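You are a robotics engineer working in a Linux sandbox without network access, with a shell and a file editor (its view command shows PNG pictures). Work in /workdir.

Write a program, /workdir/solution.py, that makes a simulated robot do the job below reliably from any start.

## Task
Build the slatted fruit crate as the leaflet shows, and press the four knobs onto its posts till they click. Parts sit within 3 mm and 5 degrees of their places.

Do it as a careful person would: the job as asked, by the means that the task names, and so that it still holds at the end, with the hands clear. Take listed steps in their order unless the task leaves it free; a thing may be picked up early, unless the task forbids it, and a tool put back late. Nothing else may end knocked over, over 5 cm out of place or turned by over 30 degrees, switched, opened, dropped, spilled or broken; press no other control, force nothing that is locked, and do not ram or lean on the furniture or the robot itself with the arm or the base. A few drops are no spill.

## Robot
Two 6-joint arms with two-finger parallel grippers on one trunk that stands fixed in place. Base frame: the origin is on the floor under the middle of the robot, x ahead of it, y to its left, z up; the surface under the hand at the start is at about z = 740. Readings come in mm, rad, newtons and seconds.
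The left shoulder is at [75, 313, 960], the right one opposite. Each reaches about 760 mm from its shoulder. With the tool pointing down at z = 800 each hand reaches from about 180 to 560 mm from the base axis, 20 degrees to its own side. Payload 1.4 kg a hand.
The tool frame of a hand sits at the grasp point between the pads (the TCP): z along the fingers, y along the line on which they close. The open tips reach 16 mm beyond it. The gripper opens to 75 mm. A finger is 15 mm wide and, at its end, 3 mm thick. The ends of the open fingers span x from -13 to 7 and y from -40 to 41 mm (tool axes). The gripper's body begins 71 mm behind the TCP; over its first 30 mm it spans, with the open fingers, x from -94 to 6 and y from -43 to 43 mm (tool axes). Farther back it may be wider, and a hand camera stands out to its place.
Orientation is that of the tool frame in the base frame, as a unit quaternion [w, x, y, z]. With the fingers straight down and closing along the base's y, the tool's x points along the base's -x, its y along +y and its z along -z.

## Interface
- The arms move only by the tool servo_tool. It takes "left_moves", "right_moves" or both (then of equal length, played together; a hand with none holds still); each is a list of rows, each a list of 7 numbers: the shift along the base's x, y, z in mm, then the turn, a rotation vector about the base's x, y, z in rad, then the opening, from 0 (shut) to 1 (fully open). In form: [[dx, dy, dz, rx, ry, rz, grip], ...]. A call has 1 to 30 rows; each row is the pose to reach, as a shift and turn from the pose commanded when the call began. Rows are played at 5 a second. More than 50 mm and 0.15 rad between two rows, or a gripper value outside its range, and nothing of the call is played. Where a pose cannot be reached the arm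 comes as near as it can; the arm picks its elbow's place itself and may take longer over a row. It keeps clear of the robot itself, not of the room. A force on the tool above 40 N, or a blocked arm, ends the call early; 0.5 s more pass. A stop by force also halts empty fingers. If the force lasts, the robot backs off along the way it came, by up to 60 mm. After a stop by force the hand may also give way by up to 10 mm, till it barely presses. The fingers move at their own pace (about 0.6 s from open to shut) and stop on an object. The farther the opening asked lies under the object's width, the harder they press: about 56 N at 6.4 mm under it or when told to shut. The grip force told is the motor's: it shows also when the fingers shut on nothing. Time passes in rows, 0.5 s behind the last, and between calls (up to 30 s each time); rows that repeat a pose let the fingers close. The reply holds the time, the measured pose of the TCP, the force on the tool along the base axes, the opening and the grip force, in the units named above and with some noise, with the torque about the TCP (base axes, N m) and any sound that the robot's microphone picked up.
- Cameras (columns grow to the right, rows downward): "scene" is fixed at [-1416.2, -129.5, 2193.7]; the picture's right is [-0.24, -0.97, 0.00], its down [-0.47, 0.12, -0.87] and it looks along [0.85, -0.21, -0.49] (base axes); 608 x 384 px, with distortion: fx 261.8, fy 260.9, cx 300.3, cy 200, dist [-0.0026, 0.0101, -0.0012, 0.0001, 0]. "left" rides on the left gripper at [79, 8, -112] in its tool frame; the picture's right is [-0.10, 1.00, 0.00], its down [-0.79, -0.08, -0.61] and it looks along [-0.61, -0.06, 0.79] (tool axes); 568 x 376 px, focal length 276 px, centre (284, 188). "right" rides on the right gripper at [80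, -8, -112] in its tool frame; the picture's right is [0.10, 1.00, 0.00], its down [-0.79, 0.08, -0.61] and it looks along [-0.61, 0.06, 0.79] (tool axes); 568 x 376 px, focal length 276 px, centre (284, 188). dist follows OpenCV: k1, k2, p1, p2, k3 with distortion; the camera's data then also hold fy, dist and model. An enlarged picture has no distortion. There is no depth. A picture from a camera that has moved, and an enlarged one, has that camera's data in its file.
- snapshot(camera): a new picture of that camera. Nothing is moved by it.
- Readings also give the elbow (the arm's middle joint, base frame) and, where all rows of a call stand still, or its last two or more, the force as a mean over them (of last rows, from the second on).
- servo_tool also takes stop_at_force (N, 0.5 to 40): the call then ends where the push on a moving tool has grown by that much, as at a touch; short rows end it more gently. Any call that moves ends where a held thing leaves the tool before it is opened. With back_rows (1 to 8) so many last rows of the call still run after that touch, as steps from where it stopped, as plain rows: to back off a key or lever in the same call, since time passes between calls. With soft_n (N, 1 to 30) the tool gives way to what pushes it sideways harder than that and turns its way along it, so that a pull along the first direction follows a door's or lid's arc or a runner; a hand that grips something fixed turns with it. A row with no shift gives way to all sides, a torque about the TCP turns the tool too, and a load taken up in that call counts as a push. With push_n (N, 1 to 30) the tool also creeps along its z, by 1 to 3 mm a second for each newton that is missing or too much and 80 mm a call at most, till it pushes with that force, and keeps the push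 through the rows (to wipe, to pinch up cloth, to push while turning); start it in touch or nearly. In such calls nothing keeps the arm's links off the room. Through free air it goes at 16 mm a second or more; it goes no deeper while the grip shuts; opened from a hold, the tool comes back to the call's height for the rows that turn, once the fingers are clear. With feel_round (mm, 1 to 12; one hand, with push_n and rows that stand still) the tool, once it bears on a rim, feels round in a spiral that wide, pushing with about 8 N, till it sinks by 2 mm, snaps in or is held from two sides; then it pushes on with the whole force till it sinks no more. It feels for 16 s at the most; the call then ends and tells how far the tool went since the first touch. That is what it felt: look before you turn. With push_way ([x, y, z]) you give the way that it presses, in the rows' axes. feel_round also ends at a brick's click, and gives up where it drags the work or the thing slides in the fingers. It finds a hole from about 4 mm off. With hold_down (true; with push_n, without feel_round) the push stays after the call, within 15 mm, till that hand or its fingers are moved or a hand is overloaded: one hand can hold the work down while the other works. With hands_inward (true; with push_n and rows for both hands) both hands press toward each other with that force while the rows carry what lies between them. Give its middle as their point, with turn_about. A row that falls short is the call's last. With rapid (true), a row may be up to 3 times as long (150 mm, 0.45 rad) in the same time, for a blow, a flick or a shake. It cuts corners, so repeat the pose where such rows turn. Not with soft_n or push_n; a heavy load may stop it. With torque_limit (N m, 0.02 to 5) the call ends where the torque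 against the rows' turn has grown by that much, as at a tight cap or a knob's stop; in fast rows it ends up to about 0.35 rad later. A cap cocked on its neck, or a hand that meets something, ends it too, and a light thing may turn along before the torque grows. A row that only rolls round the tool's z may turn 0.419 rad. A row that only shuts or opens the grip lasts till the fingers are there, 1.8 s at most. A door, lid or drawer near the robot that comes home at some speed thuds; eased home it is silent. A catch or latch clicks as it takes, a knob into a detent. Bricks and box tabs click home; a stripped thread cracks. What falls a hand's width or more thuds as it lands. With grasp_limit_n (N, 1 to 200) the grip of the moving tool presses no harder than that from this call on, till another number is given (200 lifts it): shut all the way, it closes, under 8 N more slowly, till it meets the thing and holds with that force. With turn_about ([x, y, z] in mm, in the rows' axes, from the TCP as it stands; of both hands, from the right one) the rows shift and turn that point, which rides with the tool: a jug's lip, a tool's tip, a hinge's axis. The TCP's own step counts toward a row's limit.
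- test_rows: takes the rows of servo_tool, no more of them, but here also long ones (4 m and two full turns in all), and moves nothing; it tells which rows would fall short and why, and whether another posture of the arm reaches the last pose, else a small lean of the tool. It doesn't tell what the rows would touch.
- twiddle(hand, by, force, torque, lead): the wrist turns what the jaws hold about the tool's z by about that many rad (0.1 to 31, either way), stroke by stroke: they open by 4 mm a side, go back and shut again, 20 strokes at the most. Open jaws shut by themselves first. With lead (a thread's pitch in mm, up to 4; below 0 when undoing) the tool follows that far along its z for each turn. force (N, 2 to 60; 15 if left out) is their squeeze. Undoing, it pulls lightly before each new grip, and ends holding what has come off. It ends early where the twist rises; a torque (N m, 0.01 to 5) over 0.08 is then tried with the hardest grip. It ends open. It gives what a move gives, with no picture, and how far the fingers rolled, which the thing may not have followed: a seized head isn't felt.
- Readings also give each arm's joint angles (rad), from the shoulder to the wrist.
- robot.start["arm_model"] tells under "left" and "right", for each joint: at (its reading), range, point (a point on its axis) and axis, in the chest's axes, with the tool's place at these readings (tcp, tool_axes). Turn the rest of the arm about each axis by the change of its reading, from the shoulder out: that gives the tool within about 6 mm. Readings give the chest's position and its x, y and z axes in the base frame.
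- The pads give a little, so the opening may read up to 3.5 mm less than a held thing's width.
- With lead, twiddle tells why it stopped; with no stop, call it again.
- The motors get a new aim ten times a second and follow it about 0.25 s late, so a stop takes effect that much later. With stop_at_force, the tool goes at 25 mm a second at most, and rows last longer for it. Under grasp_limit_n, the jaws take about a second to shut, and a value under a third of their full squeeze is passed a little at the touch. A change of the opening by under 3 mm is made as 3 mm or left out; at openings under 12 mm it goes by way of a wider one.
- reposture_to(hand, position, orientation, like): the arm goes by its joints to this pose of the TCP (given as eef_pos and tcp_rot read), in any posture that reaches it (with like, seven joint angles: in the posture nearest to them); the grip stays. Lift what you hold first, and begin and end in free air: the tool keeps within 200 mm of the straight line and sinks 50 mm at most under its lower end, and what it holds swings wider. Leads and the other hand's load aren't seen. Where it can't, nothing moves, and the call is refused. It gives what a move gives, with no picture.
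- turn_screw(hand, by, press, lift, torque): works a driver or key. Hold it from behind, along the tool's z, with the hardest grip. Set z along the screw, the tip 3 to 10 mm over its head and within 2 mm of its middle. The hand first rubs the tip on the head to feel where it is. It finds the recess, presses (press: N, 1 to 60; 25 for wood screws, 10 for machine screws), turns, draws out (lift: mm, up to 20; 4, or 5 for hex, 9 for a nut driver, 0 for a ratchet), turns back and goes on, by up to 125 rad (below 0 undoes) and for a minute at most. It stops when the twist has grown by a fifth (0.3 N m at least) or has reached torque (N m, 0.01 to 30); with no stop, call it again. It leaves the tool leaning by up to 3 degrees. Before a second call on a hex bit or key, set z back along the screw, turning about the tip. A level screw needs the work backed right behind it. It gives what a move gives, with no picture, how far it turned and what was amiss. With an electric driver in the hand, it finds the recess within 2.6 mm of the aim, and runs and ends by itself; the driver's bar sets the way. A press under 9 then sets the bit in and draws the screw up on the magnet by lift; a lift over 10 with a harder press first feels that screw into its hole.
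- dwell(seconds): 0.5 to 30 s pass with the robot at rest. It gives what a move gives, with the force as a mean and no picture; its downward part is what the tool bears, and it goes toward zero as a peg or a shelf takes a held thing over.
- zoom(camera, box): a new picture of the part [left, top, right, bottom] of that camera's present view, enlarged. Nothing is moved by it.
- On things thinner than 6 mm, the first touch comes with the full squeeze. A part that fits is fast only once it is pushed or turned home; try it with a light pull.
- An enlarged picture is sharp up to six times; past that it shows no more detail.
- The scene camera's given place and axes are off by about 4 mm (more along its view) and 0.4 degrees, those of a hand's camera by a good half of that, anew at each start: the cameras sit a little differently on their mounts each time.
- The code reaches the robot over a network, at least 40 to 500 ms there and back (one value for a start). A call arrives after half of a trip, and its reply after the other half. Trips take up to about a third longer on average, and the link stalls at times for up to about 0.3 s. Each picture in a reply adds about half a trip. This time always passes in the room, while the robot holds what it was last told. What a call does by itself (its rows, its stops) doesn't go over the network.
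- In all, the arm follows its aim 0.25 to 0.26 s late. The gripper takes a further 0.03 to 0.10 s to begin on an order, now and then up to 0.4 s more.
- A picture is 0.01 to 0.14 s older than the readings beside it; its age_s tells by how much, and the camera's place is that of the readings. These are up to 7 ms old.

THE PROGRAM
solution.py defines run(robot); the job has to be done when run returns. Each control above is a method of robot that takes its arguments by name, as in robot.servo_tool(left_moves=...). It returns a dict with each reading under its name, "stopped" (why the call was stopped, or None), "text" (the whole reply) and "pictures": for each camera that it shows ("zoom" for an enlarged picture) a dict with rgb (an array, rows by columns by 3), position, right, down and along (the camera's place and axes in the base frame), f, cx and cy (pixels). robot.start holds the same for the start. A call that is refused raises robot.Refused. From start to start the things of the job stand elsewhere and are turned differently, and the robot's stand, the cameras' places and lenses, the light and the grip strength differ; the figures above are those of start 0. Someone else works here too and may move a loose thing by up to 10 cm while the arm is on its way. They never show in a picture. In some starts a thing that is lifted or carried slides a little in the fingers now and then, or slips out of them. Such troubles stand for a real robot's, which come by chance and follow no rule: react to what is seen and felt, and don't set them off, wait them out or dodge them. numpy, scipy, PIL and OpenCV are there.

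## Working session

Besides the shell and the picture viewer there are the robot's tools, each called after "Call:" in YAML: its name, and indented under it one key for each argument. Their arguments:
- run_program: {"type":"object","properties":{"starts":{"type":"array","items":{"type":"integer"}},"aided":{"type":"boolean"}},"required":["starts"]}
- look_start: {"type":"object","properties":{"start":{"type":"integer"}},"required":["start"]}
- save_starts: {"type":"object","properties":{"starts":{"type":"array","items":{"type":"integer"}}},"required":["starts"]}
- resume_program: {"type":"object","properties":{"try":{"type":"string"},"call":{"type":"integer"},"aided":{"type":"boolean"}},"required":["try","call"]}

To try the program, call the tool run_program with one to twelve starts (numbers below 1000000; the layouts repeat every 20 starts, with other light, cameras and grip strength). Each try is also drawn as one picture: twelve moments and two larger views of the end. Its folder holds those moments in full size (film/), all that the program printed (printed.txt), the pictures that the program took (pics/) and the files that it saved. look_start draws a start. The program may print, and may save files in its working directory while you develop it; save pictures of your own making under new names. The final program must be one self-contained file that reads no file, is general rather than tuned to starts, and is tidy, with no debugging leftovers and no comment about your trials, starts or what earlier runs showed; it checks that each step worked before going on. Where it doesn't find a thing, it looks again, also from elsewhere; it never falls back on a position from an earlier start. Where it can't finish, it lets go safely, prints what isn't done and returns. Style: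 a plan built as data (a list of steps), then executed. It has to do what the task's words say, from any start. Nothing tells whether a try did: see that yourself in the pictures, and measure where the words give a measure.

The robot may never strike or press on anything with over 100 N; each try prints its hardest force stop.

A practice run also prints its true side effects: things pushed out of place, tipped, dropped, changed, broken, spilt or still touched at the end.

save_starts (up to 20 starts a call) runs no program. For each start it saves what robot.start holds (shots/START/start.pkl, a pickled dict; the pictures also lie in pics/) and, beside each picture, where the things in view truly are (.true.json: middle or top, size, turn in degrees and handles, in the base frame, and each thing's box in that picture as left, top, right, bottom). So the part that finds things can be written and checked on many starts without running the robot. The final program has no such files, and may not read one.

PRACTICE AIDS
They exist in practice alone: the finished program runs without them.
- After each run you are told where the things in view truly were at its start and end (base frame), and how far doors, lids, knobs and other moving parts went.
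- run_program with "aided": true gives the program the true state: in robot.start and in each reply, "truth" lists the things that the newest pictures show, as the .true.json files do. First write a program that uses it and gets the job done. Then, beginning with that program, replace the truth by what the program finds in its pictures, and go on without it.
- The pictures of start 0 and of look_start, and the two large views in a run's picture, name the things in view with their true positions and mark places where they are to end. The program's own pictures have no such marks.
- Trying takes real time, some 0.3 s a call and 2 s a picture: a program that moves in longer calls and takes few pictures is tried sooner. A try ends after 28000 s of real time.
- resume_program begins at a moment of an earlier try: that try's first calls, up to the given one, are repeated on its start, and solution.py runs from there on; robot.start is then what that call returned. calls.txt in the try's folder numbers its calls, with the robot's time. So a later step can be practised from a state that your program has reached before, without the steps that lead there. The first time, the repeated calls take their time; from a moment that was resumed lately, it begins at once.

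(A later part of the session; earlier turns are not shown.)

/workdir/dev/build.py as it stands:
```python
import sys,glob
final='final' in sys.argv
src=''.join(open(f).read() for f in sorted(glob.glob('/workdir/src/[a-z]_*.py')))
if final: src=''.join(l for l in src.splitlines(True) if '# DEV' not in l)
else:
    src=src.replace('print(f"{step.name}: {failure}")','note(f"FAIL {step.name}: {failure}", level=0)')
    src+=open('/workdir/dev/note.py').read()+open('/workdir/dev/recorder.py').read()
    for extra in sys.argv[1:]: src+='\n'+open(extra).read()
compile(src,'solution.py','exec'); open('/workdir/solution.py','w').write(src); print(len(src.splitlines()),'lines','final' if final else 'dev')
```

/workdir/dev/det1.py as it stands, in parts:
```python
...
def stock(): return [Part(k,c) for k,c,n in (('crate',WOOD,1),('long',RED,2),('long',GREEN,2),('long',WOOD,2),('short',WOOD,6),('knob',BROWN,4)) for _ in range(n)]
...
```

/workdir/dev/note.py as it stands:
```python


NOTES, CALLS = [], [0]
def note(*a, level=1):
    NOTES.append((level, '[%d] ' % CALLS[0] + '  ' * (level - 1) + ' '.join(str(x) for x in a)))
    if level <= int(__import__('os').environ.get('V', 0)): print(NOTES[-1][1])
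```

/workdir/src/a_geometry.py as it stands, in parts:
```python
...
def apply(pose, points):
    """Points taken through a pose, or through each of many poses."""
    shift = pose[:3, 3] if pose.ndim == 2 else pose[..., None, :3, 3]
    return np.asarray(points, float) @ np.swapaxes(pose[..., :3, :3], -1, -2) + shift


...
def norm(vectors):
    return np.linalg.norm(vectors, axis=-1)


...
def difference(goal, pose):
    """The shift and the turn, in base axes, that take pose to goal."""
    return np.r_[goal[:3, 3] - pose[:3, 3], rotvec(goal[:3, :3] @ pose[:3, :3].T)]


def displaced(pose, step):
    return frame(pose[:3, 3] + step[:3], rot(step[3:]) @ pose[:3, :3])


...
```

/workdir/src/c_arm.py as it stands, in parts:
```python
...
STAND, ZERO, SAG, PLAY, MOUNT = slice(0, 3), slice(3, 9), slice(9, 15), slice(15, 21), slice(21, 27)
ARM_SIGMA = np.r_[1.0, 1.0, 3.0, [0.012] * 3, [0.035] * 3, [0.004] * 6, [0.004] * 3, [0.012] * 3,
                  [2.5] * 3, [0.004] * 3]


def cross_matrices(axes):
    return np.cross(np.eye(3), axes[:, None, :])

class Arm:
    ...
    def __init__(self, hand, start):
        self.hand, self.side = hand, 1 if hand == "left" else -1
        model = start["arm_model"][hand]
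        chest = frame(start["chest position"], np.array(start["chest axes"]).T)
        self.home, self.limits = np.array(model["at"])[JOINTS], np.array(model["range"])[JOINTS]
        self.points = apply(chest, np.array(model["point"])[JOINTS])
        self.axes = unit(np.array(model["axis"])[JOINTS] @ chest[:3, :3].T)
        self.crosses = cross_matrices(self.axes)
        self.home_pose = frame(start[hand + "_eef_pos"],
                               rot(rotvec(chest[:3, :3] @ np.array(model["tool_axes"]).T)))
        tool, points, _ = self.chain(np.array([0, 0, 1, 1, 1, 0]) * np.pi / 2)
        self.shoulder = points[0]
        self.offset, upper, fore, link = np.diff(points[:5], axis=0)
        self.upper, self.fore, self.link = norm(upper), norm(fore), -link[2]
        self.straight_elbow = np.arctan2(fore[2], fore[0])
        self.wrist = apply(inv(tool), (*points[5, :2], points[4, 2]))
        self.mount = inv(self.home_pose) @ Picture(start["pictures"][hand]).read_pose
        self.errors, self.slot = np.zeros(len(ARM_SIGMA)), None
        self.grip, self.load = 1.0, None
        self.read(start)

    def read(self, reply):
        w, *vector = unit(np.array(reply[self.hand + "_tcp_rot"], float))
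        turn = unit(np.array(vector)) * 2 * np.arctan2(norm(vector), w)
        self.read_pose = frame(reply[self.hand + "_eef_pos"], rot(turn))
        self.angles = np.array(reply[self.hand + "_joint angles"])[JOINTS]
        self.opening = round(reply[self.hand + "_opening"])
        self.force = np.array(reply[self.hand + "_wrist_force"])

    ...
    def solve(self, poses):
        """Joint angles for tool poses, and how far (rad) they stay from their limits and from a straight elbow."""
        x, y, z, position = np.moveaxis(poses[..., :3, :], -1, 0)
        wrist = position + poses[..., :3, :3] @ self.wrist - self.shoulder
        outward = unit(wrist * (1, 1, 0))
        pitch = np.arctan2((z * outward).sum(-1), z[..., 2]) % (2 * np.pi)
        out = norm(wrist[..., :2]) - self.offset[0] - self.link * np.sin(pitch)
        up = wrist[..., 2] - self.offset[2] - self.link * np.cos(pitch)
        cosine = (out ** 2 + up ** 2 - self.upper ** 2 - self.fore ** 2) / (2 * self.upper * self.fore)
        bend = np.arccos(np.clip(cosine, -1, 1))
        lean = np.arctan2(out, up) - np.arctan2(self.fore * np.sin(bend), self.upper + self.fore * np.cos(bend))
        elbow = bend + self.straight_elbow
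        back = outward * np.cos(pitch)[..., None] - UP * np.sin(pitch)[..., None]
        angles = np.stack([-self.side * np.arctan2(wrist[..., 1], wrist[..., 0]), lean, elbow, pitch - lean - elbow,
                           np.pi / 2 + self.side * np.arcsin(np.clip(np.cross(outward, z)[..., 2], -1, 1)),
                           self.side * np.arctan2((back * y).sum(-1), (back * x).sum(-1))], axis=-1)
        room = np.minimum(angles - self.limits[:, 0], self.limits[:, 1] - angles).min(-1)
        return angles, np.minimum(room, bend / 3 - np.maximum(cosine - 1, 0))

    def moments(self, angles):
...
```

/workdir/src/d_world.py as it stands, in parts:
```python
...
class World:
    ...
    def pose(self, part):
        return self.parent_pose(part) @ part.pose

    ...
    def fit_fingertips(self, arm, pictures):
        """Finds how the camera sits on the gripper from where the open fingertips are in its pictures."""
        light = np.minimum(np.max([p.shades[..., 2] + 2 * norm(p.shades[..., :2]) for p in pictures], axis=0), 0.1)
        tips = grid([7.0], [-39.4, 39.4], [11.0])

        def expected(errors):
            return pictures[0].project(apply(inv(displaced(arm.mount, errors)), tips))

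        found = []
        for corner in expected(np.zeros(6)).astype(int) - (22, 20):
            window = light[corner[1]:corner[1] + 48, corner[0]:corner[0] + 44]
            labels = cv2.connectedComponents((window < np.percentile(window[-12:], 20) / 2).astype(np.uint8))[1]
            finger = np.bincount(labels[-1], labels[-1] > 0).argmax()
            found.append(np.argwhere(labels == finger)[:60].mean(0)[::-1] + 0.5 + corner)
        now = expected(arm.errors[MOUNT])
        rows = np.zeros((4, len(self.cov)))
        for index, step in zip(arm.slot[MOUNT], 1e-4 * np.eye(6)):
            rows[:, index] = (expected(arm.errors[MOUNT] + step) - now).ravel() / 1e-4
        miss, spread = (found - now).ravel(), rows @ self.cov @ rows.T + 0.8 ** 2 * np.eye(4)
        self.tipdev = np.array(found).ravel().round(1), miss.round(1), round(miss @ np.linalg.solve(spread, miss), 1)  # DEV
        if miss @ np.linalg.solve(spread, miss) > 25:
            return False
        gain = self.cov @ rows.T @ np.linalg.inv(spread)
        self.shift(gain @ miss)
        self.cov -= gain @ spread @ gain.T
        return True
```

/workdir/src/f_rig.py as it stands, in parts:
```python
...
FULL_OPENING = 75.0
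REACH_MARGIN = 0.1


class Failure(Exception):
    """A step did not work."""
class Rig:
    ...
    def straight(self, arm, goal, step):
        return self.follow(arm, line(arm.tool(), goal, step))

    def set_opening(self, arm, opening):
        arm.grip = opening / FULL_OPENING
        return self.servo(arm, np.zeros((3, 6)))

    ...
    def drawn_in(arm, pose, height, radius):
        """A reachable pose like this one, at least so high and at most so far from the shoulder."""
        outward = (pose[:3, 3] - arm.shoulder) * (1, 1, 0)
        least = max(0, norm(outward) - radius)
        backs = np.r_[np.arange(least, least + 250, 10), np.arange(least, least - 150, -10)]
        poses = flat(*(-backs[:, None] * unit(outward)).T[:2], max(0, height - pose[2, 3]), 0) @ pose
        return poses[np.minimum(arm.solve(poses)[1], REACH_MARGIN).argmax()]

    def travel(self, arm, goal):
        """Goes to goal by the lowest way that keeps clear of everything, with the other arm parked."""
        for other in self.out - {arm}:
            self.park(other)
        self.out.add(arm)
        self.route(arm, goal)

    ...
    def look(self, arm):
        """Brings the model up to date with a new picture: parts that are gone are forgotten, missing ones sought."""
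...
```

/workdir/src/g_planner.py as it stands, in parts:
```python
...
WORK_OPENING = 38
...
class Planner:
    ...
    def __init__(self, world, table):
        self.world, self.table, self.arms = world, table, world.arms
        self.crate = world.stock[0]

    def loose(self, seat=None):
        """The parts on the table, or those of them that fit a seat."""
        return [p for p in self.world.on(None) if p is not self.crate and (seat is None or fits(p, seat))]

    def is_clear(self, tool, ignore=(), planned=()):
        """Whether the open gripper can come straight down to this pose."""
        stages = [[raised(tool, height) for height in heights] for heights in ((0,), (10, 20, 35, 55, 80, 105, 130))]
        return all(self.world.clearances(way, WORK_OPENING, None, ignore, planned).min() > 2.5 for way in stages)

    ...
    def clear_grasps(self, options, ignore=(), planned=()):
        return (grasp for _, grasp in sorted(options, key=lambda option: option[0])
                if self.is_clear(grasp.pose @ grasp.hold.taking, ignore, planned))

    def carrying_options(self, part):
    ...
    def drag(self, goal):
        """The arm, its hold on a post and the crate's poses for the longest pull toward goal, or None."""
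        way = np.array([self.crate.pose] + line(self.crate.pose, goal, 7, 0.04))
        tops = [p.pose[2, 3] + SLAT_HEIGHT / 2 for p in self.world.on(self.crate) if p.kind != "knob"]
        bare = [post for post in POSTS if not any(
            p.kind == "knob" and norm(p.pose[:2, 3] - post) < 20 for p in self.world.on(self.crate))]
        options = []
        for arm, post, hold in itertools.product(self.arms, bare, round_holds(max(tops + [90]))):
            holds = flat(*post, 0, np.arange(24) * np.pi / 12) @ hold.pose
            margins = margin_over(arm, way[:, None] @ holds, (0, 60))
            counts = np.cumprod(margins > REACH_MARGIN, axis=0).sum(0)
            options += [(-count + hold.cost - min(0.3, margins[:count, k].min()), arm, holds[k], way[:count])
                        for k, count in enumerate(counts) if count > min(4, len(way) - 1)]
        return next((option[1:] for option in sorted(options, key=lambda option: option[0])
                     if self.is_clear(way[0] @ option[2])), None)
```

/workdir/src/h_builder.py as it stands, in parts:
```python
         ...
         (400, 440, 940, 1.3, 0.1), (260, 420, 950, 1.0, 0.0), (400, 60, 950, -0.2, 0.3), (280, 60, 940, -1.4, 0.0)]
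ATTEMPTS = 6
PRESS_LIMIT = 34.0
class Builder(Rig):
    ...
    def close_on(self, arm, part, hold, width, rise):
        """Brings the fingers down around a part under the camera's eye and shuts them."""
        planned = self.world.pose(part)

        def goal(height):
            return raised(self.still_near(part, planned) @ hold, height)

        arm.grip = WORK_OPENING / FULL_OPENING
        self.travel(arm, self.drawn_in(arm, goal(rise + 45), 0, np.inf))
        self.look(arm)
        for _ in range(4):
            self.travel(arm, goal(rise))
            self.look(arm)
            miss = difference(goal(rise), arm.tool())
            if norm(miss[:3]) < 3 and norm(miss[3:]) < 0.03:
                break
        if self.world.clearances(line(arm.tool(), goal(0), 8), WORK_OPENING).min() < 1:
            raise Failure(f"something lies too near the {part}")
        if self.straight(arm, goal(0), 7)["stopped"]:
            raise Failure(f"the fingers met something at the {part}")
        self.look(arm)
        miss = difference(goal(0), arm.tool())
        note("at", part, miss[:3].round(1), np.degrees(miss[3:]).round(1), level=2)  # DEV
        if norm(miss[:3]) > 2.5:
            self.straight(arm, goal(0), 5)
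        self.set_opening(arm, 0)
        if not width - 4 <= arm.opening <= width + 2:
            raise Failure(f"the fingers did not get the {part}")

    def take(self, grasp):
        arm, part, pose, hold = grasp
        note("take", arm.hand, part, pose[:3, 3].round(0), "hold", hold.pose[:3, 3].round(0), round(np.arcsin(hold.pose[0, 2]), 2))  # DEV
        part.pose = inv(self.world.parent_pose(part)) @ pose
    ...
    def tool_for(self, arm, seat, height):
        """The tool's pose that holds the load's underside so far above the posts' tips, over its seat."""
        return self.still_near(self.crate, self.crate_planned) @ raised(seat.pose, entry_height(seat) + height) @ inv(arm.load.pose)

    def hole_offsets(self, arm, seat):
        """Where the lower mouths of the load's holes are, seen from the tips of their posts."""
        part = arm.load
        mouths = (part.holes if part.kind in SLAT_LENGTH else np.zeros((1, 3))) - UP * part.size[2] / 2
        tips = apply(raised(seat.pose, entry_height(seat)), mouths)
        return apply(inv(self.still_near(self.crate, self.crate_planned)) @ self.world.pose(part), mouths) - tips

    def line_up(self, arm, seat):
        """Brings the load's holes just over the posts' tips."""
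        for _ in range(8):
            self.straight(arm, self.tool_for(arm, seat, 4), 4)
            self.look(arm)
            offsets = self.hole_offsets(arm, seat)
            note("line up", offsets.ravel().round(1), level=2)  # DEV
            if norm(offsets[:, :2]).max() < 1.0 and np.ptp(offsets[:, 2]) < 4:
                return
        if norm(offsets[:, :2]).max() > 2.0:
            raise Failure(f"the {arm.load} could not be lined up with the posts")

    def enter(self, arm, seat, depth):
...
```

```bash
cd /workdir && python3 - <<'E'
import re
def sub(f,a,b):
    s=open(f).read(); assert s.count(a)==1,(f,a,s.count(a)); open(f,'w').write(s.replace(a,b))
sub('src/c_arm.py','''                  [2.5] * 3, [0.004] * 3]
''','''                  [2.5] * 3, [0.004] * 3]
# The robot keeps its hands off the bar that carries its arms: these points of a hand stay so far from it.
HAND_POINTS, BAR_GAP = [(-38, 0, 0), (-20, 0, -85), (38, 0, -115)], 88.0
REACH_MARGIN = 0.1
''')
sub('src/f_rig.py','REACH_MARGIN = 0.1\n','')
sub('src/c_arm.py','''        self.shoulder = points[0]
''','''        self.shoulder = points[0]
        self.bar_corner = np.abs(self.shoulder) + (89, 129, -113)
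''')
sub('src/c_arm.py','''"""Joint angles for tool poses, and how far (rad) they stay from their limits and from a straight elbow."""''','''"""Joint angles for tool poses, and their margin (rad) from the limits, a straight elbow and the robot's body."""''')
sub('src/c_arm.py','''        return angles, np.minimum(room, bend / 3 - np.maximum(cosine - 1, 0))
''','''        gap = norm(np.maximum(np.abs(apply(poses, HAND_POINTS)) - self.bar_corner, 0)).min(-1) - BAR_GAP
        return angles, np.min([room, bend / 3 - np.maximum(cosine - 1, 0), REACH_MARGIN + gap / 150], axis=0)
''')
# fingertips
sub('src/d_world.py','''        now = expected(arm.errors[MOUNT])
''','''        self.cov[arm.slot[MOUNT], arm.slot[MOUNT]] += (0.6 * ARM_SIGMA[MOUNT]) ** 2
        now = expected(arm.errors[MOUNT])
''')
# line up
sub('src/h_builder.py','''        for _ in range(8):
            self.straight(arm, self.tool_for(arm, seat, 4), 4)
            self.look(arm)
            offsets = self.hole_offsets(arm, seat)
            note("line up", offsets.ravel().round(1), level=2)  # DEV
            if norm(offsets[:, :2]).max() < 1.0 and np.ptp(offsets[:, 2]) < 4:
                return
        if norm(offsets[:, :2]).max() > 2.0:
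            raise Failure(f"the {arm.load} could not be lined up with the posts")
''','''        gain = np.ones(6)
        for tolerance in np.linspace(1.0, 2.2, 9):
            self.straight(arm, displaced(arm.tool(), gain * difference(self.tool_for(arm, seat, 4), arm.tool())), 4)
            self.look(arm)
            offsets = self.hole_offsets(arm, seat)
            note("line up", offsets.ravel().round(1), level=2)  # DEV
            if norm(offsets[:, :2]).max() < tolerance and np.ptp(offsets[:, 2]) < 4:
                return
            gain[:] = 0.7
            gain[2] *= not 1 < offsets[:, 2].min() < 8
        raise Failure(f"the {arm.load} could not be lined up with the posts")
''')
# failed grasps
sub('src/g_planner.py','''        self.crate = world.stock[0]

''','''        self.crate = world.stock[0]
        self.failed = []  # arms and tool poses at which a grasp has not worked

''')
sub('src/g_planner.py','''    def is_clear(self, tool, ignore=(), planned=()):
        """Whether the open gripper can come straight down to this pose."""
''','''    def has_failed(self, arm, tool):
        misses = [difference(tool, pose) for other, pose in self.failed if other is arm]
        return any(norm(miss[:3]) < 20 and norm(miss[3:]) < 0.2 for miss in misses)

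    def is_clear(self, tool, ignore=(), planned=()):
        """Whether the open gripper can come straight down to this pose."""
''')
sub('src/g_planner.py','''        return (grasp for _, grasp in sorted(options, key=lambda option: option[0])
                if self.is_clear(grasp.pose @ grasp.hold.taking, ignore, planned))
''','''        for _, grasp in sorted(options, key=lambda option: option[0]):
            tool = grasp.pose @ grasp.hold.taking
            if not self.has_failed(grasp.arm, tool) and self.is_clear(tool, ignore, planned):
                yield grasp
''')
sub('src/g_planner.py','''                     if self.is_clear(way[0] @ option[2])), None)''','''                     if not self.has_failed(option[1], way[0] @ option[2]) and self.is_clear(way[0] @ option[2])), None)''')
sub('src/h_builder.py','''        arm.grip = WORK_OPENING / FULL_OPENING
        self.travel(arm, self.drawn_in(arm, goal(rise + 45), 0, np.inf))
''','''        self.planner.failed.append((arm, goal(0)))
        arm.grip = WORK_OPENING / FULL_OPENING
        self.travel(arm, self.drawn_in(arm, goal(rise + 45), 0, np.inf))
''')
sub('src/h_builder.py','''        if norm(miss[:3]) > 2.5:
            self.straight(arm, goal(0), 5)
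        self.set_opening(arm, 0)
        if not width - 4 <= arm.opening <= width + 2:
            raise Failure(f"the fingers did not get the {part}")
''','''        if norm(miss[:3]) > 2.5:
            self.straight(arm, goal(0), 5)
        if norm((goal(0) - arm.tool())[:3, 3]) > 7:
            raise Failure(f"the arm does not get to the {part}")
        self.set_opening(arm, 0)
        if not width - 4 <= arm.opening <= width + 2:
            raise Failure(f"the fingers did not get the {part}")
        self.planner.failed.pop()
''')
sub('src/h_builder.py','ATTEMPTS = 6','ATTEMPTS = 8')
E
export OMP_NUM_THREADS=1 OPENBLAS_NUM_THREADS=1; time V=0 timeout 570 python3 dev/dry.py 2>&1 | tail -40
```

```text
1 OK moves 2 pulls 1 crate [448. -80.] 49.0 looks 144 calls 222 rows 1401 10s
0 OK moves 4 pulls 1 crate [424. 140.] 51.0 looks 156 calls 242 rows 1435 17s
2 OK moves 2 pulls 1 crate [ 424. -100.] 46.0 looks 144 calls 222 rows 1349 12s
3 OK moves 2 pulls 1 crate [ 436. -180.] -10.0 looks 144 calls 220 rows 1381 12s
4 OK moves 2 pulls 1 crate [400.  20.] 88.0 looks 144 calls 227 rows 1476 12s
5 OK moves 5 pulls 1 crate [412.  20.] -87.0 looks 162 calls 253 rows 1571 16s
6 OK moves 2 pulls 1 crate [472.   0.] 59.0 looks 144 calls 226 rows 1347 11s
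7 OK moves 2 pulls 1 crate [ 424. -100.] 36.0 looks 144 calls 220 rows 1379 12s
8 OK moves 5 pulls 1 crate [460. 120.] 40.0 looks 162 calls 256 rows 1427 17s
9 OK moves 5 pulls 1 crate [424.  20.] 81.0 looks 162 calls 247 rows 1524 14s
10 OK moves 3 pulls 1 crate [412.  20.] -85.0 looks 150 calls 237 rows 1533 14s
11 OK moves 4 pulls 1 crate [400.  20.] -89.0 looks 156 calls 242 rows 1556 16s
12 OK moves 2 pulls 1 crate [424.  20.] 82.0 looks 144 calls 225 rows 1370 11s
13 OK moves 3 pulls 1 crate [ 484. -140.] -31.0 looks 150 calls 232 rows 1478 12s
14 OK moves 6 pulls 1 crate [448.  -0.] 67.0 looks 168 calls 267 rows 1651 21s
15 OK moves 1 pulls 1 crate [ 376. -180.] 3.0 looks 138 calls 212 rows 1337 12s
16 OK moves 3 pulls 1 crate [424. -80.] 44.0 looks 150 calls 229 rows 1358 13s
17 OK moves 2 pulls 1 crate [484.  60.] 60.0 looks 144 calls 223 rows 1382 9s
18 OK moves 1 pulls 1 crate [ 400. -200.] -1.0 looks 138 calls 208 rows 1334 8s
19 OK moves 2 pulls 1 crate [ 460. -120.] -20.0 looks 144 calls 222 rows 1381 11s
real	2m17.229s
user	4m8.222s
sys	0m1.452s
```

```bash
cd /workdir && python3 dev/build.py
```

```text
1909 lines dev
```

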